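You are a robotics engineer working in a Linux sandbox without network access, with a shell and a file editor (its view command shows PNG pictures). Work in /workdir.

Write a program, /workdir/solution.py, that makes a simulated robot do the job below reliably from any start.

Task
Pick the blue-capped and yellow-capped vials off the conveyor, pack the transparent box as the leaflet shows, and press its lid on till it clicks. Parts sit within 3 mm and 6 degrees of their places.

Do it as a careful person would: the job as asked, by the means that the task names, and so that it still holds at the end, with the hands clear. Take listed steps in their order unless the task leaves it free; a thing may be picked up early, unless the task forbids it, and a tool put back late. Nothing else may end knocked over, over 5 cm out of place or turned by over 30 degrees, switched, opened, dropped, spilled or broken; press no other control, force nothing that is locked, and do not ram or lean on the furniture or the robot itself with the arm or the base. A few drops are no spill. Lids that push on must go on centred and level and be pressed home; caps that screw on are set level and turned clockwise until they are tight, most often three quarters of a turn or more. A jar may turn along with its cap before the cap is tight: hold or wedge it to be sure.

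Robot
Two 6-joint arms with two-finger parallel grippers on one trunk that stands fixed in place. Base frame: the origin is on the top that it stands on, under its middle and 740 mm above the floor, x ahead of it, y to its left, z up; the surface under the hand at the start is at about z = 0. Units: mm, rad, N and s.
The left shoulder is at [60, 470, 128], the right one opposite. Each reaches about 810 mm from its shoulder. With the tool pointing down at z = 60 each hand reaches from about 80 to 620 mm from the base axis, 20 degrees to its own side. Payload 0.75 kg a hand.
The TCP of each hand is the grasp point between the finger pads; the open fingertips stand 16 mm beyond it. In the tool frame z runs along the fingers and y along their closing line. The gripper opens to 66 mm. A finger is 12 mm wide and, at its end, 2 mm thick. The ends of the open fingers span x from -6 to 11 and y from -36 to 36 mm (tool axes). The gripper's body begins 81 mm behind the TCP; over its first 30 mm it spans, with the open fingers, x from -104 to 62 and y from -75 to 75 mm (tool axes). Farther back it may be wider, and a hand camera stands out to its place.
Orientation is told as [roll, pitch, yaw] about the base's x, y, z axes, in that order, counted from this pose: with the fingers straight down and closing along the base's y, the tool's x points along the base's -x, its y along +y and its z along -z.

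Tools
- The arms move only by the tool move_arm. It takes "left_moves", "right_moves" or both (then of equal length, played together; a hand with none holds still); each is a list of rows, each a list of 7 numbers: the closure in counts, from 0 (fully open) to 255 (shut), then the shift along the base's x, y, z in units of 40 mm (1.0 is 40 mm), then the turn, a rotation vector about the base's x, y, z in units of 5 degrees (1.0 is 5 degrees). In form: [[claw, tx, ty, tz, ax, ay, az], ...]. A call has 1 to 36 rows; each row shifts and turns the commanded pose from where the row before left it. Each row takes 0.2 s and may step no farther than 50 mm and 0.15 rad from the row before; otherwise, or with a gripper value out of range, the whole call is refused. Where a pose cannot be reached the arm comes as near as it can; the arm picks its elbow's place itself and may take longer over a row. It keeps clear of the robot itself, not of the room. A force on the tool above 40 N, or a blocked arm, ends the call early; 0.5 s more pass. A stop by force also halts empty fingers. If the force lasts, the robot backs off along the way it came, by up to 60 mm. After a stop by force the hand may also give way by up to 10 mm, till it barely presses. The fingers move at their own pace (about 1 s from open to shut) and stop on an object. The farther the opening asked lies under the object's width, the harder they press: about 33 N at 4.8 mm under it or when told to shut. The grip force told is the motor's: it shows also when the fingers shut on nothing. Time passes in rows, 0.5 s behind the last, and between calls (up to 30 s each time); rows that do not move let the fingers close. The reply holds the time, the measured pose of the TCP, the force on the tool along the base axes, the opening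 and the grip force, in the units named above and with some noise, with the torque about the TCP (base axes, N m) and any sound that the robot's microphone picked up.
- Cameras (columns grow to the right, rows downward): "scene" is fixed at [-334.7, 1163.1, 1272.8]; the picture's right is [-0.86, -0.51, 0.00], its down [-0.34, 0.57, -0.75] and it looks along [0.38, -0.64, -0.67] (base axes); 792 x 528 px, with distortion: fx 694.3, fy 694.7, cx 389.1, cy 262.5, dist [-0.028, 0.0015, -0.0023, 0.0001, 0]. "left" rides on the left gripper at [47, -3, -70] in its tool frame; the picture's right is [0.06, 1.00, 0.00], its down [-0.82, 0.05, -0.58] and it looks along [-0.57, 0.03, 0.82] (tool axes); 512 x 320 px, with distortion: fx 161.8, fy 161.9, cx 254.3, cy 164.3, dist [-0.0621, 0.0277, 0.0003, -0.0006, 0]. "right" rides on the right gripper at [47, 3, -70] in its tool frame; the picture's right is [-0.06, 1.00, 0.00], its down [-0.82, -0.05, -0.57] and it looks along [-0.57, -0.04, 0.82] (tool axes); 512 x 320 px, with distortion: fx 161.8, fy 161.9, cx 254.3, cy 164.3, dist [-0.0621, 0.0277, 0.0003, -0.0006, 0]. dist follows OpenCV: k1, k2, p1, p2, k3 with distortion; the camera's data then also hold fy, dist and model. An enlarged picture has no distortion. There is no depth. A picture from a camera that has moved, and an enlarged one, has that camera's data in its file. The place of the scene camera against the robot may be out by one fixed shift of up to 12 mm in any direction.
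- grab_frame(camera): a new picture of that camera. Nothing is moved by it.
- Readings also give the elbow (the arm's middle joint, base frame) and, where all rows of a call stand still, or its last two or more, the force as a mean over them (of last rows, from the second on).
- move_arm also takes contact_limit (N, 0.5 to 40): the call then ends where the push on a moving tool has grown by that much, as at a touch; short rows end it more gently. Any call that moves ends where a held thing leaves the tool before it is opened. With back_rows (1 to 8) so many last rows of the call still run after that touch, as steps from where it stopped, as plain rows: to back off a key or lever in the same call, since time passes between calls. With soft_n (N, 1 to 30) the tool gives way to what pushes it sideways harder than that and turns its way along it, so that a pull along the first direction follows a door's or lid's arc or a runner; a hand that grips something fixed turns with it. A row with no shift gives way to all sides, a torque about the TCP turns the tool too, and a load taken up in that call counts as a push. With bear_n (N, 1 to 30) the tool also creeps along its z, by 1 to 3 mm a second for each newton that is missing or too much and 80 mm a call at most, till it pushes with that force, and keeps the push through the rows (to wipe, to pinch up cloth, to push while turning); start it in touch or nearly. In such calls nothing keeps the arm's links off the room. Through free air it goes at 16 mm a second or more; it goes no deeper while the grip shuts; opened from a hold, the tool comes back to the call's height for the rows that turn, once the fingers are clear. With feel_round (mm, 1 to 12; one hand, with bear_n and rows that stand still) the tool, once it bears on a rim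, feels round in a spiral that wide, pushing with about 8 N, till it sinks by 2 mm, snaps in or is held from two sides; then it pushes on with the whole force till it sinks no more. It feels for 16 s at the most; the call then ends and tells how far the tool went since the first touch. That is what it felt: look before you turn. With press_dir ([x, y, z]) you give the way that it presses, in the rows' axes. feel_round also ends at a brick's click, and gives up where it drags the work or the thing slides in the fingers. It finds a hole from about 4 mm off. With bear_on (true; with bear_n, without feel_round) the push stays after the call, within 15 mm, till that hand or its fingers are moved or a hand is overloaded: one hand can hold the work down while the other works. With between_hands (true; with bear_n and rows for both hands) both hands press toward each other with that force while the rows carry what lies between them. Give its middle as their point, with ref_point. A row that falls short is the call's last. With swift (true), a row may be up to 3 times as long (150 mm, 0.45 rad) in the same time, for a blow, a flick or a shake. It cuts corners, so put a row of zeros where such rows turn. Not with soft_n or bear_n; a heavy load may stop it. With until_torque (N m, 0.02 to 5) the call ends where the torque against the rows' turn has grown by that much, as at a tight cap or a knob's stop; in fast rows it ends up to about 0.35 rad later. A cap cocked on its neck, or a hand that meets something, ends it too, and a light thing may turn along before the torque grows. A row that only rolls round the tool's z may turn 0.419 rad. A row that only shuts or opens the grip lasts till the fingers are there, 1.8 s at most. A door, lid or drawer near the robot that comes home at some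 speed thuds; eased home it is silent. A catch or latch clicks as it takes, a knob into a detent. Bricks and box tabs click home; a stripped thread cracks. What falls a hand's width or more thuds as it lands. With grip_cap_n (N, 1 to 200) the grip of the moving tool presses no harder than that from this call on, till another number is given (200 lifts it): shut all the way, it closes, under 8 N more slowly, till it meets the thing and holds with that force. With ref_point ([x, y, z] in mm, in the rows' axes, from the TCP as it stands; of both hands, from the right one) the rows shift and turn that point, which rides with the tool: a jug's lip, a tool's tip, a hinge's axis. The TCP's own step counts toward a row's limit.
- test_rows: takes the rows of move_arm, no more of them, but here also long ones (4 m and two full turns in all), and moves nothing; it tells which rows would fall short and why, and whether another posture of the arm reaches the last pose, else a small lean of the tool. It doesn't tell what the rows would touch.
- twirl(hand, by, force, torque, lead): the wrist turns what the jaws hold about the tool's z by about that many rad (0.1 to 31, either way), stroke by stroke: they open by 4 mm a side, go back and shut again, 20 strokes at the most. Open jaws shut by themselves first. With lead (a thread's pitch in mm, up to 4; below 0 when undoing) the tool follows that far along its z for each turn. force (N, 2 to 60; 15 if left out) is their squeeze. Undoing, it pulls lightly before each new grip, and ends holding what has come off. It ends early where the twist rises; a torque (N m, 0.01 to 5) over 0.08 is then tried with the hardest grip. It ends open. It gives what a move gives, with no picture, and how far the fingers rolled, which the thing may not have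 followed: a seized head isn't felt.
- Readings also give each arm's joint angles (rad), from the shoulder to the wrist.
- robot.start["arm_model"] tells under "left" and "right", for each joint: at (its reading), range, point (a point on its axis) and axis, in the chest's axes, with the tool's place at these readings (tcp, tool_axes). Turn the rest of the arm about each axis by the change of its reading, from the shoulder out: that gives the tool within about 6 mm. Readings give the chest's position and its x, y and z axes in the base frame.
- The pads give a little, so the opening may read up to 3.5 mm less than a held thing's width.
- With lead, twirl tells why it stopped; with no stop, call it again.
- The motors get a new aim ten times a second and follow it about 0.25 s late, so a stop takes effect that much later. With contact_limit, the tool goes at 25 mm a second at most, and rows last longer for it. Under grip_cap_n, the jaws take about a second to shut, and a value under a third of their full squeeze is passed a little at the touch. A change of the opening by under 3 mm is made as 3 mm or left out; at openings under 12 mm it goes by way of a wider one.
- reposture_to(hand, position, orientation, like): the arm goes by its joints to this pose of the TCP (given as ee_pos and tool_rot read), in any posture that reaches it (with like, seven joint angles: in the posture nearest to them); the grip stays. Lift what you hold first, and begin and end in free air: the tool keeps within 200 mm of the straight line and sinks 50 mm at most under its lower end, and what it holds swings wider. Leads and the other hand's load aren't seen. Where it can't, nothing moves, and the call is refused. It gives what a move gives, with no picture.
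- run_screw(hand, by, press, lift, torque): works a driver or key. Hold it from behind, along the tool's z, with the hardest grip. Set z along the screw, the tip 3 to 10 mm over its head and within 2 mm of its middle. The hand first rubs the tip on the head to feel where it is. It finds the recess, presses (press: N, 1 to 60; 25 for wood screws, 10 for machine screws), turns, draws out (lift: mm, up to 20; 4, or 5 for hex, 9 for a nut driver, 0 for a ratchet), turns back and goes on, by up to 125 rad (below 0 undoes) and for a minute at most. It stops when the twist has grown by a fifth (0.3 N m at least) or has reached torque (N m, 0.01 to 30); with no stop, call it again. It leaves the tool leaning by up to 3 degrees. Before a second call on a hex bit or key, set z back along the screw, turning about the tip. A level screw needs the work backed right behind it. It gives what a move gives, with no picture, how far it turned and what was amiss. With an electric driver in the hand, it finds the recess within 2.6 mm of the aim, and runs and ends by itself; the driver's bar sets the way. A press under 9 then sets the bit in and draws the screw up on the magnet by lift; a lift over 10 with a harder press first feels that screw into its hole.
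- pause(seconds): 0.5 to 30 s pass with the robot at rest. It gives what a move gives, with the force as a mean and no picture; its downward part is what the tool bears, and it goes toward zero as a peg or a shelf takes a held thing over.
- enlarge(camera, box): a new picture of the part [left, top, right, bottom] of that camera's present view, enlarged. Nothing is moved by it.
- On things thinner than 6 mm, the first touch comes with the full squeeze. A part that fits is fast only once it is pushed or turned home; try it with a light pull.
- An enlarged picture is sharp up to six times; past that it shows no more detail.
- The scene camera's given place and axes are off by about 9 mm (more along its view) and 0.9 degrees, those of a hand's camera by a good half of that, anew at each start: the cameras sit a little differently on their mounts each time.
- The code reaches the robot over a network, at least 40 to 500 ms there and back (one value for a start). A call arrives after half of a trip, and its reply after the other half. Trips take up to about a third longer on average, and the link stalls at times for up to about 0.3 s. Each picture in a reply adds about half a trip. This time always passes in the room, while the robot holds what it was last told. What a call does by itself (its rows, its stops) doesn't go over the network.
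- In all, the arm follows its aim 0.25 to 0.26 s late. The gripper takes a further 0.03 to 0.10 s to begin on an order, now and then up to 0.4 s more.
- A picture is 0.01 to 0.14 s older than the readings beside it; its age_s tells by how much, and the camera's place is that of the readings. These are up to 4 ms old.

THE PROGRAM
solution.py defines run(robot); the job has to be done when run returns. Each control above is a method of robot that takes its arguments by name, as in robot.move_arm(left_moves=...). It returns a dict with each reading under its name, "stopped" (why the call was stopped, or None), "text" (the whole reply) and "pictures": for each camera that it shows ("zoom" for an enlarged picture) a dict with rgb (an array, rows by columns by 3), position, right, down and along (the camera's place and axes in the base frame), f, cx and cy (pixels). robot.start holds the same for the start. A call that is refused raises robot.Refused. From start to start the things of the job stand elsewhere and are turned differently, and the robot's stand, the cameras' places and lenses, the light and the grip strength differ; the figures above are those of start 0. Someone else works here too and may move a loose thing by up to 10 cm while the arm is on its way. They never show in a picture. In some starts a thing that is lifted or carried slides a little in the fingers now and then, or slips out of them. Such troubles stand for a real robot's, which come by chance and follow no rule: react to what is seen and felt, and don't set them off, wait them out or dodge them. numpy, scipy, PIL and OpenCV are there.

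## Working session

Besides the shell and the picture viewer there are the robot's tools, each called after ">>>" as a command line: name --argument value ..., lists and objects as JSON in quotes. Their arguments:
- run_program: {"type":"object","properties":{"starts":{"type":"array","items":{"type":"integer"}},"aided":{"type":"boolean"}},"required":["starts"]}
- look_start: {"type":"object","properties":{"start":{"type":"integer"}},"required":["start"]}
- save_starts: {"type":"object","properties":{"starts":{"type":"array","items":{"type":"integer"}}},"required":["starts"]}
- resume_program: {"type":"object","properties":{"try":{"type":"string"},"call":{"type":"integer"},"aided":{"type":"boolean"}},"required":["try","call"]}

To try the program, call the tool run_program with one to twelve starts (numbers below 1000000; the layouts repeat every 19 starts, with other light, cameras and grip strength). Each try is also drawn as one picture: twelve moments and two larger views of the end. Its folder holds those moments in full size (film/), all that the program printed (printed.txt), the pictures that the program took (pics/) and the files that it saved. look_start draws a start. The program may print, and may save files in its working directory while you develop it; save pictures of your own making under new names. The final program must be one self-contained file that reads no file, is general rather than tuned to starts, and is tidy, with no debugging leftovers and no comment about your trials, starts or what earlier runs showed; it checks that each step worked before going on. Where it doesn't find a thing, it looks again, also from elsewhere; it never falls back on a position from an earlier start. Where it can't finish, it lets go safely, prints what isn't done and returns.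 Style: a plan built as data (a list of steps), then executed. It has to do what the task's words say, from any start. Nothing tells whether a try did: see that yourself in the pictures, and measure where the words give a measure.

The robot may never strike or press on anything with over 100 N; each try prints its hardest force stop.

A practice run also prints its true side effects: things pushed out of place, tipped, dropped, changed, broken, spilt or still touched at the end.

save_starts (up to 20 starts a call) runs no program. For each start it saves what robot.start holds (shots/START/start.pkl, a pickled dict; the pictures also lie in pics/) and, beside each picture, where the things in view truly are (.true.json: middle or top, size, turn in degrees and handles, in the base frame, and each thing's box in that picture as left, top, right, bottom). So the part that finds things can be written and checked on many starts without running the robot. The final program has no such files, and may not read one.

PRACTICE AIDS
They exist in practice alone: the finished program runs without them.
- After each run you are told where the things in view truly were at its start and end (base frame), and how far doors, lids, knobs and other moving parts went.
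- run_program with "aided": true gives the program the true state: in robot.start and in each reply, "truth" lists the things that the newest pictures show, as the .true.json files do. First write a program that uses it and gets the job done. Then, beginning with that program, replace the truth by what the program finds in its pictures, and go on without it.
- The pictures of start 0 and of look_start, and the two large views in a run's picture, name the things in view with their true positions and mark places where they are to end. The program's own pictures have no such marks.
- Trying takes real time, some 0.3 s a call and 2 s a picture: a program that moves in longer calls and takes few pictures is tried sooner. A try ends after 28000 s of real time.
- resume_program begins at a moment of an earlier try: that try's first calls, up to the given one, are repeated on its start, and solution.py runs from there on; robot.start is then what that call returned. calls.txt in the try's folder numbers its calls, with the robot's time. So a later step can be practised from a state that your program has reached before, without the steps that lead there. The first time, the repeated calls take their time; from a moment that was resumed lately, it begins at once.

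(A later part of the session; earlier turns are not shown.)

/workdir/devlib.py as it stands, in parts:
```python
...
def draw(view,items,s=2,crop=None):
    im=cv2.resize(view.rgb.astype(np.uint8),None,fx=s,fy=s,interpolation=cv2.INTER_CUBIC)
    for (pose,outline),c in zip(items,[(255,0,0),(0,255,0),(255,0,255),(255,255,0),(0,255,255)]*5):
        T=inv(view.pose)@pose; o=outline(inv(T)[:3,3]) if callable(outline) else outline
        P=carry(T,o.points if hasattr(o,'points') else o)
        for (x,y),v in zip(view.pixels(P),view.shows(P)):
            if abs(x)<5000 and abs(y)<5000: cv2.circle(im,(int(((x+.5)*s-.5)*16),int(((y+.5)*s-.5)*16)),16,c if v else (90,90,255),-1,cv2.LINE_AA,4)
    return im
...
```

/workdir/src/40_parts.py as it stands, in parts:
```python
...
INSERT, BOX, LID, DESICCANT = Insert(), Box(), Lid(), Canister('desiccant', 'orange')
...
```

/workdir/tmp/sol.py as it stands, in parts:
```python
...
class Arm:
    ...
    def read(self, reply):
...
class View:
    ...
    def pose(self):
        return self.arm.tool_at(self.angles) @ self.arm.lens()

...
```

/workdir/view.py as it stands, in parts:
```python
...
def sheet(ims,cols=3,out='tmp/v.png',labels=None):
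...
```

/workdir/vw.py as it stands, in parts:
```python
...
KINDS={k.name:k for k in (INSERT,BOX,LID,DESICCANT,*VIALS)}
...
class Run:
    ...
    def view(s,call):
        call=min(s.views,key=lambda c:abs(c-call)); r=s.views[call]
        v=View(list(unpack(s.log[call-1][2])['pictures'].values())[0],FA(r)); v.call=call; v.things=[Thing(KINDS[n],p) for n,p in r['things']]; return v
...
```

>>> run_program --starts '[624,625,626,627,628,629,630,631,632,633,634,635]' --aided false

```text
start 624: the program ran to its end; ended at 779 s after 456 calls; force stops 0; side effects: none; picture: runs/048_start624/film.png
truly, at the start (base frame, mm): vial insert middle [292.0, 389.0, 19.0], turned 84.0 degrees; blue-capped sample vial middle [438.0, 463.0, 74.0], turned -98.0 degrees; blue-capped sample vial middle [426.0, 376.0, 74.0], turned -102.0 degrees; yellow-capped solvent vial middle [425.0, 316.0, 74.0], turned -135.0 degrees; blue-capped sample vial middle [424.0, 269.0, 74.0], turned -137.0 degrees; blue-capped sample vial middle [435.0, 195.0, 74.0], turned -50.0 degrees; yellow-capped solvent vial middle [429.0, 133.0, 74.0], turned -91.0 degrees; blue-capped sample vial middle [426.0, 74.0, 74.0], turned -84.0 degrees; blue-capped sample vial middle [434.0, -46.0, 74.0], turned -117.0 degrees; yellow-capped solvent vial middle [434.0, -107.0, 74.0], turned -138.0 degrees; blue-capped sample vial middle [430.0, -347.0, 74.0], turned 45.0 degrees; blue-capped sample vial middle [440.0, -235.0, 74.0], turned -176.0 degrees; yellow-capped solvent vial middle [428.0, -287.0, 74.0], turned -125.0 degrees; desiccant canister middle [271.0, -94.0, 16.0], turned -74.0 degrees; transparent lid middle [171.0, -246.0, 16.0], turned 149.0 degrees; red-capped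 sample vial middle [434.0, 16.0, 74.0], turned -134.0 degrees
truly, at the end (base frame, mm): vial insert middle [273.0, 75.0, 23.0], turned 90.0 degrees; blue-capped sample vial middle [231.0, 121.0, 31.0], turned -114.0 degrees; blue-capped sample vial middle [314.0, 121.0, 31.0], turned -117.0 degrees; yellow-capped solvent vial middle [273.0, 121.0, 31.0], turned -165.0 degrees; blue-capped sample vial middle [315.0, 162.0, 31.0], turned 164.0 degrees; blue-capped sample vial middle [314.0, 31.0, 31.0], turned -50.0 degrees; yellow-capped solvent vial middle [273.0, 162.0, 31.0], turned -136.0 degrees; blue-capped sample vial middle [233.0, 162.0, 31.0], turned -144.0 degrees; blue-capped sample vial middle [314.0, -10.0, 31.0], turned -87.0 degrees; yellow-capped solvent vial middle [273.0, 30.0, 31.0], turned -124.0 degrees; blue-capped sample vial middle [231.0, -11.0, 31.0], turned 120.0 degrees; blue-capped sample vial middle [232.0, 30.0, 31.0], turned 153.0 degrees; yellow-capped solvent vial middle [274.0, -12.0, 31.0], turned -65.0 degrees; desiccant canister middle [273.0, 75.0, 38.0], turned -59.0 degrees; transparent lid middle [274.0, 74.0, 72.0], turned 90.0 degrees
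real 672 s, cpu 58 s, calls 456, pictures 137

start 625: the program ran to its end; ended at 796 s after 461 calls; force stops 0; side effects: none; picture: runs/048_start625/film.png
truly, at the start (base frame, mm): vial insert middle [243.0, 459.0, 19.0], turned -124.0 degrees; blue-capped sample vial middle [438.0, 492.0, 74.0], turned -82.0 degrees; blue-capped sample vial middle [420.0, 418.0, 74.0], turned 28.0 degrees; yellow-capped solvent vial middle [426.0, 365.0, 74.0], turned -135.0 degrees; blue-capped sample vial middle [432.0, 302.0, 74.0], turned -117.0 degrees; blue-capped sample vial middle [438.0, 257.0, 74.0], turned 77.0 degrees; yellow-capped solvent vial middle [429.0, 183.0, 74.0], turned -91.0 degrees; blue-capped sample vial middle [432.0, 113.0, 74.0], turned -92.0 degrees; blue-capped sample vial middle [421.0, 1.0, 74.0], turned 124.0 degrees; yellow-capped solvent vial middle [434.0, -57.0, 74.0], turned -138.0 degrees; blue-capped sample vial middle [436.0, -129.0, 74.0], turned -91.0 degrees; blue-capped sample vial middle [427.0, -175.0, 74.0], turned -108.0 degrees; yellow-capped solvent vial middle [420.0, -242.0, 74.0], turned 54.0 degrees; desiccant canister middle [62.0, 138.0, 16.0], turned -164.0 degrees; transparent lid middle [156.0, -262.0, 16.0], turned -69.0 degrees; large transparent box middle [275.0, 125.0, 31.0], turned -90.0 degrees
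truly, at the end (base frame, mm): vial insert middle [274.0, 126.0, 23.0], turned -90.0 degrees; blue-capped sample vial middle [234.0, 212.0, 31.0], turned -173.0 degrees; blue-capped sample vial middle [316.0, 213.0, 31.0], turned -47.0 degrees; yellow-capped solvent vial middle [274.0, 213.0, 31.0], turned 165.0 degrees; blue-capped sample vial middle [315.0, 81.0, 31.0], turned -117.0 degrees; blue-capped sample vial middle [315.0, 171.0, 31.0], turned 107.0 degrees; yellow-capped solvent vial middle [275.0, 171.0, 31.0], turned -106.0 degrees; blue-capped sample vial middle [233.0, 171.0, 31.0], turned -47.0 degrees; blue-capped sample vial middle [233.0, 80.0, 31.0], turned -177.0 degrees; yellow-capped solvent vial middle [275.0, 81.0, 31.0], turned -112.0 degrees; blue-capped sample vial middle [316.0, 40.0, 31.0], turned -61.0 degrees; blue-capped sample vial middle [234.0, 40.0, 31.0], turned -62.0 degrees; yellow-capped solvent vial middle [275.0, 39.0, 31.0], turned 114.0 degrees; desiccant canister middle [275.0, 127.0, 38.0], turned -134.0 degrees; transparent lid middle [275.0, 125.0, 72.0], turned -90.0 degrees; large transparent box middle [275.0, 125.0, 31.0], turned -90.0 degrees
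real 673 s, cpu 61 s, calls 461, pictures 145

start 626: the program ran to its end; ended at 713 s after 447 calls; force stops 0; side effects: none; picture: runs/048_start626/film.png
truly, at the start (base frame, mm): vial insert middle [127.0, 235.0, 19.0], turned -65.0 degrees; blue-capped sample vial middle [435.0, 325.0, 74.0], turned -102.0 degrees; blue-capped sample vial middle [436.0, 265.0, 74.0], turned -87.0 degrees; yellow-capped solvent vial middle [421.0, 383.0, 74.0], turned -111.0 degrees; blue-capped sample vial middle [432.0, 152.0, 74.0], turned -117.0 degrees; blue-capped sample vial middle [421.0, 82.0, 74.0], turned 57.0 degrees; yellow-capped solvent vial middle [429.0, 33.0, 74.0], turned -91.0 degrees; blue-capped sample vial middle [426.0, -26.0, 74.0], turned -84.0 degrees; blue-capped sample vial middle [434.0, -146.0, 74.0], turned -117.0 degrees; yellow-capped solvent vial middle [434.0, -207.0, 74.0], turned -138.0 degrees; blue-capped sample vial middle [428.0, -278.0, 74.0], turned -89.0 degrees; blue-capped sample vial middle [427.0, -325.0, 74.0], turned -108.0 degrees; yellow-capped solvent vial middle [428.0, -387.0, 74.0], turned -125.0 degrees; desiccant canister middle [297.0, -186.0, 16.0], turned 4.0 degrees; transparent lid middle [267.0, -340.0, 16.0], turned 151.0 degrees; red-capped sample vial middle [434.0, -84.0, 74.0], turned -134.0 degrees
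truly, at the end (base frame, mm): vial insert middle [274.0, -25.0, 23.0], turned -90.0 degrees; blue-capped sample vial middle [316.0, 60.0, 31.0], turned -177.0 degrees; blue-capped sample vial middle [233.0, 21.0, 31.0], turned -57.0 degrees; yellow-capped solvent vial middle [274.0, 20.0, 31.0], turned -157.0 degrees; blue-capped sample vial middle [234.0, 62.0, 31.0], turned -162.0 degrees; blue-capped sample vial middle [315.0, 21.0, 31.0], turned 71.0 degrees; yellow-capped solvent vial middle [275.0, 61.0, 31.0], turned -77.0 degrees; blue-capped sample vial middle [315.0, -70.0, 31.0], turned -55.0 degrees; blue-capped sample vial middle [232.0, -112.0, 31.0], turned -163.0 degrees; yellow-capped solvent vial middle [274.0, -112.0, 31.0], turned -79.0 degrees; blue-capped sample vial middle [232.0, -71.0, 31.0], turned -106.0 degrees; blue-capped sample vial middle [315.0, -112.0, 31.0], turned -49.0 degrees; yellow-capped solvent vial middle [274.0, -71.0, 31.0], turned -84.0 degrees; desiccant canister middle [274.0, -26.0, 38.0], turned 18.0 degrees; transparent lid middle [275.0, -25.0, 72.0], turned -90.0 degrees; red-capped sample vial middle [434.0, -84.0, 74.0], turned -134.0 degrees
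real 619 s, cpu 58 s, calls 447, pictures 137

start 627: the program ran to its end; ended at 730 s after 463 calls; force stops 0; side effects: none; picture: runs/048_start627/film.png
truly, at the start (base frame, mm): vial insert middle [243.0, 385.0, 19.0], turned 99.0 degrees; blue-capped sample vial middle [438.0, 426.0, 74.0], turned -99.0 degrees; blue-capped sample vial middle [428.0, 365.0, 74.0], turned -101.0 degrees; yellow-capped solvent vial middle [425.0, 316.0, 74.0], turned -135.0 degrees; blue-capped sample vial middle [432.0, 252.0, 74.0], turned -117.0 degrees; blue-capped sample vial middle [435.0, 195.0, 74.0], turned -50.0 degrees; yellow-capped solvent vial middle [429.0, 133.0, 74.0], turned -91.0 degrees; blue-capped sample vial middle [426.0, 74.0, 74.0], turned -84.0 degrees; blue-capped sample vial middle [434.0, -46.0, 74.0], turned -117.0 degrees; yellow-capped solvent vial middle [434.0, -107.0, 74.0], turned -138.0 degrees; blue-capped sample vial middle [437.0, -333.0, 74.0], turned 63.0 degrees; blue-capped sample vial middle [427.0, -225.0, 74.0], turned -108.0 degrees; yellow-capped solvent vial middle [428.0, -287.0, 74.0], turned -125.0 degrees; desiccant canister middle [125.0, -103.0, 16.0], turned 106.0 degrees; transparent lid middle [229.0, -258.0, 16.0], turned -143.0 degrees; red-capped sample vial middle [434.0, 16.0, 74.0], turned -134.0 degrees
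truly, at the end (base frame, mm): vial insert middle [274.0, 77.0, 23.0], turned 90.0 degrees; blue-capped sample vial middle [314.0, 32.0, 31.0], turned -129.0 degrees; blue-capped sample vial middle [314.0, 163.0, 31.0], turned -86.0 degrees; yellow-capped solvent vial middle [273.0, 122.0, 31.0], turned -165.0 degrees; blue-capped sample vial middle [314.0, 122.0, 31.0], turned -117.0 degrees; blue-capped sample vial middle [232.0, 121.0, 31.0], turned -35.0 degrees; yellow-capped solvent vial middle [274.0, 163.0, 31.0], turned -121.0 degrees; blue-capped sample vial middle [232.0, 162.0, 31.0], turned -40.0 degrees; blue-capped sample vial middle [314.0, -10.0, 31.0], turned -178.0 degrees; yellow-capped solvent vial middle [273.0, 31.0, 31.0], turned -124.0 degrees; blue-capped sample vial middle [232.0, 31.0, 31.0], turned 47.0 degrees; blue-capped sample vial middle [232.0, -10.0, 31.0], turned -33.0 degrees; yellow-capped solvent vial middle [274.0, -9.0, 31.0], turned -51.0 degrees; desiccant canister middle [274.0, 76.0, 38.0], turned 138.0 degrees; transparent lid middle [274.0, 76.0, 72.0], turned -90.0 degrees
real 650 s, cpu 62 s, calls 463, pictures 143

start 628: the program ran to its end; ended at 910 s after 475 calls; force stops 0; side effects: none; picture: runs/048_start628/film.png
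truly, at the start (base frame, mm): vial insert middle [260.0, 364.0, 19.0], turned 36.0 degrees; blue-capped sample vial middle [421.0, 370.0, 74.0], turned 170.0 degrees; blue-capped sample vial middle [422.0, 443.0, 74.0], turned -91.0 degrees; yellow-capped solvent vial middle [425.0, 266.0, 74.0], turned -135.0 degrees; blue-capped sample vial middle [432.0, 202.0, 74.0], turned -117.0 degrees; blue-capped sample vial middle [435.0, 145.0, 74.0], turned -50.0 degrees; yellow-capped solvent vial middle [429.0, 83.0, 74.0], turned -91.0 degrees; blue-capped sample vial middle [430.0, 25.0, 74.0], turned -97.0 degrees; blue-capped sample vial middle [434.0, -96.0, 74.0], turned -117.0 degrees; yellow-capped solvent vial middle [434.0, -157.0, 74.0], turned -138.0 degrees; blue-capped sample vial middle [429.0, -225.0, 74.0], turned -98.0 degrees; blue-capped sample vial middle [427.0, -275.0, 74.0], turned -108.0 degrees; yellow-capped solvent vial middle [428.0, -337.0, 74.0], turned -125.0 degrees; desiccant canister middle [504.0, 17.0, 16.0], turned -151.0 degrees; transparent lid middle [279.0, -317.0, 16.0], turned -162.0 degrees; red-capped sample vial middle [434.0, -34.0, 74.0], turned -134.0 degrees
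truly, at the end (base frame, mm): vial insert middle [273.0, 27.0, 23.0], turned -90.0 degrees; blue-capped sample vial middle [314.0, 113.0, 31.0], turned 111.0 degrees; blue-capped sample vial middle [232.0, 71.0, 31.0], turned -106.0 degrees; yellow-capped solvent vial middle [273.0, 114.0, 31.0], turned -180.0 degrees; blue-capped sample vial middle [314.0, 73.0, 31.0], turned -101.0 degrees; blue-capped sample vial middle [232.0, 113.0, 31.0], turned -96.0 degrees; yellow-capped solvent vial middle [273.0, 72.0, 31.0], turned -106.0 degrees; blue-capped sample vial middle [314.0, -17.0, 31.0], turned -82.0 degrees; blue-capped sample vial middle [314.0, -60.0, 31.0], turned -88.0 degrees; yellow-capped solvent vial middle [273.0, -60.0, 31.0], turned -93.0 degrees; blue-capped sample vial middle [232.0, -18.0, 31.0], turned -128.0 degrees; blue-capped sample vial middle [233.0, -59.0, 31.0], turned -47.0 degrees; yellow-capped solvent vial middle [274.0, -18.0, 31.0], turned -81.0 degrees; desiccant canister middle [274.0, 27.0, 38.0], turned -136.0 degrees; transparent lid middle [274.0, 26.0, 72.0], turned -90.0 degrees
real 727 s, cpu 65 s, calls 475, pictures 144

start 629: the program ran to its end; ended at 827 s after 511 calls; force stops 0; side effects: none; picture: runs/048_start629/film.png
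truly, at the start (base frame, mm): vial insert middle [168.0, 186.0, 19.0], turned 114.0 degrees; blue-capped sample vial middle [421.0, 290.0, 74.0], turned 39.0 degrees; blue-capped sample vial middle [426.0, 176.0, 74.0], turned -102.0 degrees; yellow-capped solvent vial middle [425.0, 115.0, 74.0], turned -135.0 degrees; blue-capped sample vial middle [435.0, 65.0, 74.0], turned -12.0 degrees; blue-capped sample vial middle [435.0, -5.0, 74.0], turned -50.0 degrees; yellow-capped solvent vial middle [432.0, -84.0, 74.0], turned 125.0 degrees; blue-capped sample vial middle [435.0, -135.0, 74.0], turned -86.0 degrees; blue-capped sample vial middle [434.0, -246.0, 74.0], turned -117.0 degrees; yellow-capped solvent vial middle [434.0, -307.0, 74.0], turned -138.0 degrees; blue-capped sample vial middle [430.0, -375.0, 74.0], turned -101.0 degrees; blue-capped sample vial middle [420.0, -474.0, 74.0], turned 30.0 degrees; yellow-capped solvent vial middle [424.0, -517.0, 74.0], turned 10.0 degrees; desiccant canister middle [485.0, -415.0, 16.0], turned -62.0 degrees; transparent lid middle [254.0, -430.0, 16.0], turned -28.0 degrees; large transparent box middle [275.0, -125.0, 31.0], turned -90.0 degrees
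truly, at the end (base frame, mm): vial insert middle [274.0, -124.0, 23.0], turned 90.0 degrees; blue-capped sample vial middle [315.0, -38.0, 31.0], turned -5.0 degrees; blue-capped sample vial middle [233.0, -37.0, 31.0], turned -146.0 degrees; yellow-capped solvent vial middle [274.0, -38.0, 31.0], turned 180.0 degrees; blue-capped sample vial middle [234.0, -79.0, 31.0], turned -72.0 degrees; blue-capped sample vial middle [315.0, -79.0, 31.0], turned -80.0 degrees; yellow-capped solvent vial middle [274.0, -79.0, 31.0], turned 140.0 degrees; blue-capped sample vial middle [232.0, -210.0, 31.0], turned -131.0 degrees; blue-capped sample vial middle [233.0, -170.0, 31.0], turned -132.0 degrees; yellow-capped solvent vial middle [274.0, -211.0, 31.0], turned -93.0 degrees; blue-capped sample vial middle [314.0, -211.0, 31.0], turned -40.0 degrees; blue-capped sample vial middle [316.0, -169.0, 31.0], turned 60.0 degrees; yellow-capped solvent vial middle [273.0, -170.0, 31.0], turned 70.0 degrees; desiccant canister middle [274.0, -124.0, 38.0], turned -1.0 degrees; transparent lid middle [274.0, -124.0, 72.0], turned 90.0 degrees; red-capped sample vial middle [434.0, -184.0, 74.0], turned -134.0 degrees
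real 693 s, cpu 64 s, calls 511, pictures 160

start 630: the program ran to its end; ended at 790 s after 455 calls; force stops 0; side effects: none; picture: runs/048_start630/film.png
truly, at the start (base frame, mm): vial insert middle [214.0, 239.0, 19.0], turned 165.0 degrees; blue-capped sample vial middle [430.0, 346.0, 74.0], turned -91.0 degrees; blue-capped sample vial middle [426.0, 276.0, 74.0], turned -102.0 degrees; yellow-capped solvent vial middle [425.0, 215.0, 74.0], turned -135.0 degrees; blue-capped sample vial middle [432.0, 152.0, 74.0], turned -117.0 degrees; blue-capped sample vial middle [435.0, 95.0, 74.0], turned -50.0 degrees; yellow-capped solvent vial middle [429.0, 33.0, 74.0], turned -91.0 degrees; blue-capped sample vial middle [435.0, -17.0, 74.0], turned -88.0 degrees; blue-capped sample vial middle [434.0, -146.0, 74.0], turned -117.0 degrees; yellow-capped solvent vial middle [434.0, -227.0, 74.0], turned 66.0 degrees; blue-capped sample vial middle [438.0, -371.0, 74.0], turned -166.0 degrees; blue-capped sample vial middle [427.0, -325.0, 74.0], turned -108.0 degrees; yellow-capped solvent vial middle [421.0, -443.0, 74.0], turned -67.0 degrees; desiccant canister middle [543.0, -113.0, 16.0], turned -82.0 degrees; transparent lid middle [260.0, -489.0, 16.0], turned 63.0 degrees; red-capped sample vial middle [434.0, -84.0, 74.0], turned -134.0 degrees
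truly, at the end (base frame, mm): vial insert middle [275.0, -24.0, 23.0], turned 90.0 degrees; blue-capped sample vial middle [234.0, 63.0, 31.0], turned -168.0 degrees; blue-capped sample vial middle [233.0, 21.0, 31.0], turned -88.0 degrees; yellow-capped solvent vial middle [274.0, 22.0, 31.0], turned -165.0 degrees; blue-capped sample vial middle [316.0, 62.0, 31.0], turned -166.0 degrees; blue-capped sample vial middle [316.0, 20.0, 31.0], turned -37.0 degrees; yellow-capped solvent vial middle [274.0, 63.0, 31.0], turned -136.0 degrees; blue-capped sample vial middle [316.0, -70.0, 31.0], turned -104.0 degrees; blue-capped sample vial middle [233.0, -110.0, 31.0], turned -164.0 degrees; yellow-capped solvent vial middle [275.0, -68.0, 31.0], turned 95.0 degrees; blue-capped sample vial middle [233.0, -69.0, 31.0], turned -168.0 degrees; blue-capped sample vial middle [315.0, -111.0, 31.0], turned -49.0 degrees; yellow-capped solvent vial middle [274.0, -110.0, 31.0], turned 21.0 degrees; desiccant canister middle [275.0, -24.0, 38.0], turned -23.0 degrees; transparent lid middle [275.0, -25.0, 72.0], turned 90.0 degrees; red-capped sample vial middle [434.0, -84.0, 74.0], turned -134.0 degrees
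real 670 s, cpu 61 s, calls 455, pictures 142

start 631: the program ran to its end; ended at 793 s after 452 calls; force stops 0; side effects: none; picture: runs/048_start631/film.png
truly, at the start (base frame, mm): vial insert middle [198.0, 255.0, 19.0], turned 95.0 degrees; blue-capped sample vial middle [439.0, 355.0, 74.0], turned -102.0 degrees; blue-capped sample vial middle [426.0, 276.0, 74.0], turned -102.0 degrees; yellow-capped solvent vial middle [439.0, 202.0, 74.0], turned 127.0 degrees; blue-capped sample vial middle [432.0, 152.0, 74.0], turned -117.0 degrees; blue-capped sample vial middle [435.0, 95.0, 74.0], turned -50.0 degrees; yellow-capped solvent vial middle [429.0, 33.0, 74.0], turned -91.0 degrees; blue-capped sample vial middle [426.0, -26.0, 74.0], turned -84.0 degrees; blue-capped sample vial middle [421.0, -129.0, 74.0], turned 150.0 degrees; yellow-capped solvent vial middle [434.0, -207.0, 74.0], turned -138.0 degrees; blue-capped sample vial middle [423.0, -268.0, 74.0], turned -91.0 degrees; blue-capped sample vial middle [427.0, -325.0, 74.0], turned -108.0 degrees; yellow-capped solvent vial middle [428.0, -387.0, 74.0], turned -125.0 degrees; desiccant canister middle [149.0, 15.0, 16.0], turned -5.0 degrees; transparent lid middle [257.0, -308.0, 16.0], turned 10.0 degrees; red-capped sample vial middle [434.0, -84.0, 74.0], turned -134.0 degrees
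truly, at the end (base frame, mm): vial insert middle [273.0, -23.0, 23.0], turned 90.0 degrees; blue-capped sample vial middle [232.0, 63.0, 31.0], turned -176.0 degrees; blue-capped sample vial middle [231.0, 22.0, 31.0], turned -72.0 degrees; yellow-capped solvent vial middle [273.0, 22.0, 31.0], turned 97.0 degrees; blue-capped sample vial middle [313.0, 63.0, 31.0], turned -161.0 degrees; blue-capped sample vial middle [314.0, 21.0, 31.0], turned -34.0 degrees; yellow-capped solvent vial middle [274.0, 63.0, 31.0], turned -135.0 degrees; blue-capped sample vial middle [314.0, -69.0, 31.0], turned -54.0 degrees; blue-capped sample vial middle [231.0, -69.0, 31.0], turned 105.0 degrees; yellow-capped solvent vial middle [273.0, -68.0, 31.0], turned -108.0 degrees; blue-capped sample vial middle [313.0, -110.0, 31.0], turned -46.0 degrees; blue-capped sample vial middle [231.0, -110.0, 31.0], turned -122.0 degrees; yellow-capped solvent vial middle [272.0, -110.0, 31.0], turned -50.0 degrees; desiccant canister middle [272.0, -23.0, 38.0], turned 12.0 degrees; transparent lid middle [274.0, -25.0, 72.0], turned 90.0 degrees
put the desiccant into the middle of the insert: the desiccant is no longer where it was
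real 692 s, cpu 66 s, calls 452, pictures 139

start 632: the program ran to its end; ended at 712 s after 441 calls; force stops 0; side effects: none; picture: runs/048_start632/film.png
truly, at the start (base frame, mm): vial insert middle [161.0, 272.0, 19.0], turned -50.0 degrees; blue-capped sample vial middle [433.0, 333.0, 74.0], turned -88.0 degrees; blue-capped sample vial middle [426.0, 276.0, 74.0], turned -102.0 degrees; yellow-capped solvent vial middle [426.0, 379.0, 74.0], turned -57.0 degrees; blue-capped sample vial middle [432.0, 152.0, 74.0], turned -117.0 degrees; blue-capped sample vial middle [435.0, 95.0, 74.0], turned -50.0 degrees; blue-capped sample vial middle [434.0, -146.0, 74.0], turned -117.0 degrees; yellow-capped solvent vial middle [434.0, -207.0, 74.0], turned -138.0 degrees; blue-capped sample vial middle [425.0, -266.0, 74.0], turned -90.0 degrees; blue-capped sample vial middle [430.0, -342.0, 74.0], turned -79.0 degrees; yellow-capped solvent vial middle [428.0, -387.0, 74.0], turned -125.0 degrees; desiccant canister middle [115.0, -60.0, 16.0], turned 31.0 degrees; transparent lid middle [258.0, -425.0, 16.0], turned -97.0 degrees; red-capped sample vial middle [434.0, -84.0, 74.0], turned -134.0 degrees; large transparent box middle [275.0, -25.0, 31.0], turned -90.0 degrees; sample box leaflet middle [659.0, -25.0, 193.0], turned -90.0 degrees
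truly, at the end (base frame, mm): vial insert middle [274.0, -24.0, 23.0], turned -90.0 degrees; blue-capped sample vial middle [315.0, 62.0, 31.0], turned -151.0 degrees; blue-capped sample vial middle [232.0, 22.0, 31.0], turned -72.0 degrees; yellow-capped solvent vial middle [273.0, 22.0, 31.0], turned -102.0 degrees; blue-capped sample vial middle [232.0, 63.0, 31.0], turned -161.0 degrees; blue-capped sample vial middle [314.0, 22.0, 31.0], turned -36.0 degrees; yellow-capped solvent vial middle [274.0, 61.0, 31.0], turned -135.0 degrees; blue-capped sample vial middle [315.0, -69.0, 31.0], turned -99.0 degrees; blue-capped sample vial middle [232.0, -110.0, 31.0], turned -73.0 degrees; yellow-capped solvent vial middle [273.0, -110.0, 31.0], turned -78.0 degrees; blue-capped sample vial middle [232.0, -69.0, 31.0], turned -105.0 degrees; blue-capped sample vial middle [314.0, -111.0, 31.0], turned -5.0 degrees; yellow-capped solvent vial middle [273.0, -69.0, 31.0], turned -65.0 degrees; desiccant canister middle [273.0, -24.0, 38.0], turned 15.0 degrees; transparent lid middle [274.0, -24.0, 72.0], turned -90.0 degrees
real 623 s, cpu 61 s, calls 441, pictures 137

start 633: the program ran to its end; ended at 691 s after 440 calls; force stops 0; side effects: none; picture: runs/048_start633/film.png
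truly, at the start (base frame, mm): vial insert middle [68.0, 266.0, 19.0], turned -31.0 degrees; blue-capped sample vial middle [339.0, 408.0, 74.0], turned 121.0 degrees; blue-capped sample vial middle [331.0, 160.0, 74.0], turned -161.0 degrees; yellow-capped solvent vial middle [325.0, 215.0, 74.0], turned -135.0 degrees; blue-capped sample vial middle [320.0, 346.0, 74.0], turned -20.0 degrees; blue-capped sample vial middle [335.0, 95.0, 74.0], turned -50.0 degrees; yellow-capped solvent vial middle [329.0, 33.0, 74.0], turned -91.0 degrees; blue-capped sample vial middle [326.0, -26.0, 74.0], turned -84.0 degrees; blue-capped sample vial middle [339.0, -154.0, 74.0], turned 33.0 degrees; yellow-capped solvent vial middle [334.0, -207.0, 74.0], turned -138.0 degrees; blue-capped sample vial middle [325.0, -266.0, 74.0], turned -90.0 degrees; blue-capped sample vial middle [327.0, -325.0, 74.0], turned -108.0 degrees; yellow-capped solvent vial middle [328.0, -387.0, 74.0], turned -125.0 degrees; desiccant canister middle [432.0, -135.0, 16.0], turned 109.0 degrees; transparent lid middle [104.0, -279.0, 16.0], turned -3.0 degrees; red-capped sample vial middle [334.0, -84.0, 74.0], turned -134.0 degrees
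truly, at the end (base frame, mm): vial insert middle [174.0, -23.0, 23.0], turned -90.0 degrees; blue-capped sample vial middle [214.0, 64.0, 31.0], turned 61.0 degrees; blue-capped sample vial middle [215.0, 22.0, 31.0], turned -132.0 degrees; yellow-capped solvent vial middle [173.0, 64.0, 31.0], turned 180.0 degrees; blue-capped sample vial middle [133.0, 23.0, 31.0], turned 10.0 degrees; blue-capped sample vial middle [132.0, 64.0, 31.0], turned -81.0 degrees; yellow-capped solvent vial middle [173.0, 23.0, 31.0], turned -107.0 degrees; blue-capped sample vial middle [214.0, -69.0, 31.0], turned -115.0 degrees; blue-capped sample vial middle [131.0, -67.0, 31.0], turned -11.0 degrees; yellow-capped solvent vial middle [173.0, -110.0, 31.0], turned -94.0 degrees; blue-capped sample vial middle [131.0, -110.0, 31.0], turned -15.0 degrees; blue-capped sample vial middle [214.0, -110.0, 31.0], turned -63.0 degrees; yellow-capped solvent vial middle [174.0, -68.0, 31.0], turned -69.0 degrees; desiccant canister middle [174.0, -23.0, 38.0], turned -176.0 degrees; transparent lid middle [175.0, -24.0, 72.0], turned 90.0 degrees; red-capped sample vial middle [334.0, -84.0, 74.0], turned -134.0 degrees
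real 633 s, cpu 61 s, calls 440, pictures 138

start 634: the program ran to its end; ended at 883 s after 492 calls; force stops 0; side effects: none; picture: runs/048_start634/film.png
truly, at the start (base frame, mm): vial insert middle [161.0, 274.0, 19.0], turned -144.0 degrees; blue-capped sample vial middle [335.0, 366.0, 74.0], turned 0.0 degrees; blue-capped sample vial middle [339.0, 291.0, 74.0], turned 116.0 degrees; yellow-capped solvent vial middle [325.0, 215.0, 74.0], turned -135.0 degrees; blue-capped sample vial middle [332.0, 152.0, 74.0], turned -117.0 degrees; blue-capped sample vial middle [335.0, 95.0, 74.0], turned -50.0 degrees; yellow-capped solvent vial middle [329.0, 33.0, 74.0], turned -91.0 degrees; blue-capped sample vial middle [328.0, -31.0, 74.0], turned -94.0 degrees; blue-capped sample vial middle [334.0, -146.0, 74.0], turned -117.0 degrees; yellow-capped solvent vial middle [334.0, -207.0, 74.0], turned -138.0 degrees; blue-capped sample vial middle [325.0, -266.0, 74.0], turned -90.0 degrees; blue-capped sample vial middle [327.0, -325.0, 74.0], turned -108.0 degrees; yellow-capped solvent vial middle [328.0, -387.0, 74.0], turned -125.0 degrees; desiccant canister middle [414.0, -354.0, 16.0], turned 123.0 degrees; transparent lid middle [205.0, -272.0, 16.0], turned 9.0 degrees; red-capped sample vial middle [334.0, -84.0, 74.0], turned -134.0 degrees
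truly, at the end (base frame, mm): vial insert middle [173.0, -25.0, 23.0], turned -90.0 degrees; blue-capped sample vial middle [132.0, 20.0, 31.0], turned 0.0 degrees; blue-capped sample vial middle [214.0, 62.0, 31.0], turned 56.0 degrees; yellow-capped solvent vial middle [172.0, 61.0, 31.0], turned 179.0 degrees; blue-capped sample vial middle [213.0, 20.0, 31.0], turned -72.0 degrees; blue-capped sample vial middle [131.0, 62.0, 31.0], turned -80.0 degrees; yellow-capped solvent vial middle [172.0, 19.0, 31.0], turned -107.0 degrees; blue-capped sample vial middle [132.0, -112.0, 31.0], turned -49.0 degrees; blue-capped sample vial middle [215.0, -71.0, 31.0], turned -164.0 degrees; yellow-capped solvent vial middle [173.0, -112.0, 31.0], turned -94.0 degrees; blue-capped sample vial middle [131.0, -71.0, 31.0], turned -106.0 degrees; blue-capped sample vial middle [213.0, -112.0, 31.0], turned -48.0 degrees; yellow-capped solvent vial middle [172.0, -71.0, 31.0], turned -66.0 degrees; desiccant canister middle [173.0, -26.0, 38.0], turned -178.0 degrees; transparent lid middle [174.0, -25.0, 72.0], turned 90.0 degrees; red-capped sample vial middle [334.0, -84.0, 74.0], turned -134.0 degrees
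put the insert into the box: the insert is no longer where it was
real 738 s, cpu 71 s, calls 492, pictures 150

start 635: the program ran to its end; ended at 963 s after 461 calls; force stops 0; side effects: none; picture: runs/048_start635/film.png
truly, at the start (base frame, mm): vial insert middle [159.0, 291.0, 19.0], turned 29.0 degrees; blue-capped sample vial middle [385.0, 456.0, 74.0], turned 102.0 degrees; blue-capped sample vial middle [371.0, 352.0, 74.0], turned -156.0 degrees; yellow-capped solvent vial middle [390.0, 266.0, 74.0], turned 79.0 degrees; blue-capped sample vial middle [380.0, 407.0, 74.0], turned -15.0 degrees; blue-capped sample vial middle [385.0, 145.0, 74.0], turned -50.0 degrees; yellow-capped solvent vial middle [379.0, 83.0, 74.0], turned -91.0 degrees; blue-capped sample vial middle [376.0, 24.0, 74.0], turned -84.0 degrees; blue-capped sample vial middle [384.0, -96.0, 74.0], turned -117.0 degrees; yellow-capped solvent vial middle [389.0, -141.0, 74.0], turned 9.0 degrees; blue-capped sample vial middle [375.0, -203.0, 74.0], turned -88.0 degrees; blue-capped sample vial middle [377.0, -275.0, 74.0], turned -108.0 degrees; yellow-capped solvent vial middle [382.0, -395.0, 74.0], turned -83.0 degrees; desiccant canister middle [115.0, -69.0, 16.0], turned -60.0 degrees; transparent lid middle [106.0, -274.0, 16.0], turned -25.0 degrees; red-capped sample vial middle [384.0, -34.0, 74.0], turned -134.0 degrees
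truly, at the end (base frame, mm): vial insert middle [224.0, 27.0, 23.0], turned -90.0 degrees; blue-capped sample vial middle [183.0, 72.0, 31.0], turned 102.0 degrees; blue-capped sample vial middle [265.0, 113.0, 31.0], turned 142.0 degrees; yellow-capped solvent vial middle [224.0, 71.0, 31.0], turned 48.0 degrees; blue-capped sample vial middle [265.0, 71.0, 31.0], turned 2.0 degrees; blue-capped sample vial middle [183.0, 114.0, 31.0], turned -97.0 degrees; yellow-capped solvent vial middle [225.0, 112.0, 31.0], turned -136.0 degrees; blue-capped sample vial middle [183.0, -18.0, 31.0], turned -175.0 degrees; blue-capped sample vial middle [265.0, -60.0, 31.0], turned -88.0 degrees; yellow-capped solvent vial middle [224.0, -60.0, 31.0], turned 53.0 degrees; blue-capped sample vial middle [183.0, -60.0, 31.0], turned -29.0 degrees; blue-capped sample vial middle [266.0, -17.0, 31.0], turned -108.0 degrees; yellow-capped solvent vial middle [223.0, -19.0, 31.0], turned -27.0 degrees; desiccant canister middle [225.0, 26.0, 38.0], turned -61.0 degrees; transparent lid middle [224.0, 26.0, 72.0], turned -90.0 degrees
put the insert into the box: the left arm was stopped in row 8 (left hand): the held thing left the tool
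real 800 s, cpu 64 s, calls 461, pictures 142
```

```bash
cd /workdir; for s in 624 625 626 627 628 629 630 631 632 633 634 635; do echo == $s; awk '/STEP 17/{p=1} /STEP 18/{p=0} p' runs/048_start$s/log.txt | grep -E "DRIFT|TROUBLE|slid|astride|grip 0" | sed 's/np.float64//g' | cut -c1-170; done; grep -B12 -A14 TROUBLE runs/048_start635/log.txt | cut -c1-200
```

```text
== 624
[424]   DRIFT 424 left [-1.14 -0.27] -0.19 handle [-1.49 -0.32] [((0.96), 251), ((0.98), 130), ((1.0), 53)]
== 625
[427]   DRIFT 427 left [-0.78  1.03] 0.11 handle [-0.44  1.4 ] [((0.98), 229), ((0.98), 130), ((1.0), 53)]
== 626
[416]   DRIFT 416 right [-0.47 -0.96] -0.31 handle [-1.17 -1.58] [((0.89), 212), ((0.92), 123), ((1.0), 49)]
== 627
[417]   astride miss [-0.47 -0.34 -0.28] lean 10
[419]     grip 0 w 18.0 tool moved [-0.48 -1.08 -0.24]
[421]   slid left [ 1.48  2.3  -0.  ]
[424]   DRIFT 412 left [-1.15 -1.31] 0.03 handle [-0.82 -1.55] [((0.81), 212), ((1.0), 140), ((1.0), 50)]
[424]   DRIFT 424 left [-0.48  0.77] -0.07 handle [-0.62  0.18] [((0.94), 208), ((1.0), 118), ((1.0), 49)]
== 628
[437]   astride miss [ 0.69  0.36 -0.68] lean 15
[439]     grip 0 w 18.2 tool moved [-0.27  0.5   0.76]
[441]   slid right [ 2.91 -0.74 -0.  ]
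[445]   DRIFT 432 left [-1.22  1.1 ] -0.01 handle [-2.17  0.07] [((0.85), 199), ((0.99), 143), ((1.0), 49)]
[445]   DRIFT 445 left [-0.31  1.15] 0.04 handle [0.18 1.  ] [((0.94), 205), ((1.0), 114), ((1.0), 51)]
== 629
[446]   astride miss [0.39 1.05 0.39] lean 5
[451]     grip 0 w 18.0 tool moved [-0.42 -0.42 -0.09]
[453]   slid right [ 2.56  2.11 -0.  ]
[460]   astride miss [ 0.12  1.4  -0.26] lean 5
[465]     grip 0 w 18.0 tool moved [-0.07 -1.1   0.23]
[467]   slid right [ 1.01  0.96 -0.  ]
[474]   astride miss [-0.04  0.64 -0.86] lean 5
[477]     grip 0 w 17.6 tool moved [-0.68 -0.53  0.25]
[479]   slid right [-2.26 -2.66 -0.  ]
[482]   DRIFT 442 right [-1.5  -1.25] -0.11 handle [-1.79 -1.47] [((0.96), 251), ((1.0), 133), ((1.0), 53)]
[482]   DRIFT 456 right [-1.03 -0.86] -0.06 handle [-0.24 -0.32] [((0.96), 245), ((0.98), 117), ((1.0), 53)]
[482]   DRIFT 470 right [1.08 1.26] -0.13 handle [1.61 1.9 ] [((0.94), 205), ((0.99), 132), ((1.0), 53)]
[482]   DRIFT 482 right [-0.32  0.13] -0.05 handle [ 0.11 -0.12] [((0.95), 238), ((0.93), 111), ((1.0), 53)]
== 630
[425]   DRIFT 425 right [0.57 0.3 ] -0.26 handle [ 0.82 -0.05] [((0.94), 215), ((0.95), 137), ((0.96), 47)]
== 631
[424]   DRIFT 424 right [-0.89  0.91] -0.03 handle [-1.8   1.53] [((0.83), 180), ((0.84), 121), ((0.94), 46)]
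== 632
[412]   DRIFT 412 right [0.16 0.32] -0.20 handle [-0.81 -0.18] [((0.94), 215), ((0.97), 115), ((1.0), 49)]
== 633
[411]   DRIFT 411 right [0.73 0.29] -0.07 handle [-0.72  0.26] [((0.89), 234), ((0.71), 94), ((1.0), 51)]
== 634
[459]   DRIFT 457 right [0.46 0.32] 0.02 handle [-0.47 -0.92] [((0.93), 254), ((0.69), 96), ((0.92), 47)]
[459]   DRIFT 459 right [-0.83 -0.59] 0.08 handle [-0.47 -1.55] [((0.93), 224), ((0.98), 110), ((0.88), 45)]
== 635
[432]   DRIFT 432 left [0.28 0.48] 0.06 handle [ 0.38 -0.54] [((0.99), 218), ((0.97), 114), ((1.0), 49)]
[26] learn left box 0.83 [219.39  20.89   0.  ] 89.13 share 1.00 n 185
[28] learn left box 1.32 [219.48  21.29   0.  ] 89.22 share 0.95 n 180
[30] learn left box 1.31 [219.73  20.05   0.  ] 89.23 share 1.00 n 220
[30] STEP 2 put the insert into the box
[30] found insert [157.56 287.41   0.  ] 29
[30] grasp left insert [157.56 287.41   0.  ] -> [219.73  20.05   4.  ] cost 0.6 lean 0 z 38.0
[36]   measured [ 0.13  0.65 -0.14 -0.04 -0.12  0.03]
[38]     nudge miss [-0.41  0.3  -1.39  0.29  0.16  0.04] z 27.5 F [-2.9  7.9  0.6]
[38]   astride miss [ 0.25 -0.39  1.4 ] lean 0
[40]   drawn to [157.69 288.05  -0.14] 29 [-0.6  2.   0.1]
[41]    ## ['stopped in row 8 (left hand): the held thing left the tool; the commanded pose is now the measured one']
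[41]   ! pick the left arm was stopped in row 8 (left hand): the held thing left the tool
[41] TROUBLE the left arm was stopped in row 8 (left hand): the held thing left the tool
[42] STEP 2 put the insert into the box
[44] found insert [159.44 285.56   0.  ] 20
[44] grasp left insert [159.44 285.56   0.  ] -> [219.73  20.05   4.  ] cost 1.3 lean 0 z 38.0
[50]   measured [ 0.03  0.17 -0.15  0.02 -0.09 -0.08]
[51]   astride miss [ 0.89  1.08 -0.36] lean 0
[53]   drawn to [159.47 285.73  -0.15] 20 [ 0.7 -0.1  6. ]
[55]   load at pinch x,y -1.25 -0.00 height 28.5 swing 0.4 roll -0.0 share 0.96 n 146 w 28.4
[55]   picked width 28.4 held [-1.43  0.01 28.46]
[58]   load at pinch x,y -1.28 -0.09 height 28.4 swing 0.3 roll -0.1 share 0.99 n 150 w 28.4
[58]   holder kept
[59]     nudge miss [-0.77  0.78  1.85 -0.1  -0.01 -0.05] z 75.9 F [  5.  -14.8   1.4]
[60]   load at pinch x,y -1.31 -0.08 height 28.4 swing 0.3 roll -0.1 share 0.99 n 150 w 28.4
[60]   holder kept
[61]     nudge miss [-0.33  0.46  0.4  -0.52 -0.27 -0.13] z 69.4 F [ 0.5 -3.8  4.2]
```

```bash
cd /workdir && cat > tmp/cv.py <<'E'
import sys,re; sys.path.insert(0,'/workdir')
from vw import *
ims=[]
for run in sys.argv[1:]:
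    R=Run(run)
    for c in re.findall(r'DRIFT (\d+)',open(f'/workdir/runs/{R.name}/log.txt').read()):
        c=int(c); v=R.view(c); F={f[1]:f for f in R.fits if f[0]==c}
        im=draw(v,[(v.pose@f[3],getattr(KINDS[f[1]],f[2])) for f in F.values()],1.5)
        b=[t for t in v.things if t.kind is BOX][0]
        cv2.putText(im,f'{R.name[-3:]}:{c} cam {(v.pose[:3,3]-b.place).round()}',(3,14),0,0.5,(255,255,0),1); ims.append(im)
sheet(ims,2)
E
python tmp/cv.py 048_633 048_634 048_631 048_632 048_630
```

```text
(no output)
```

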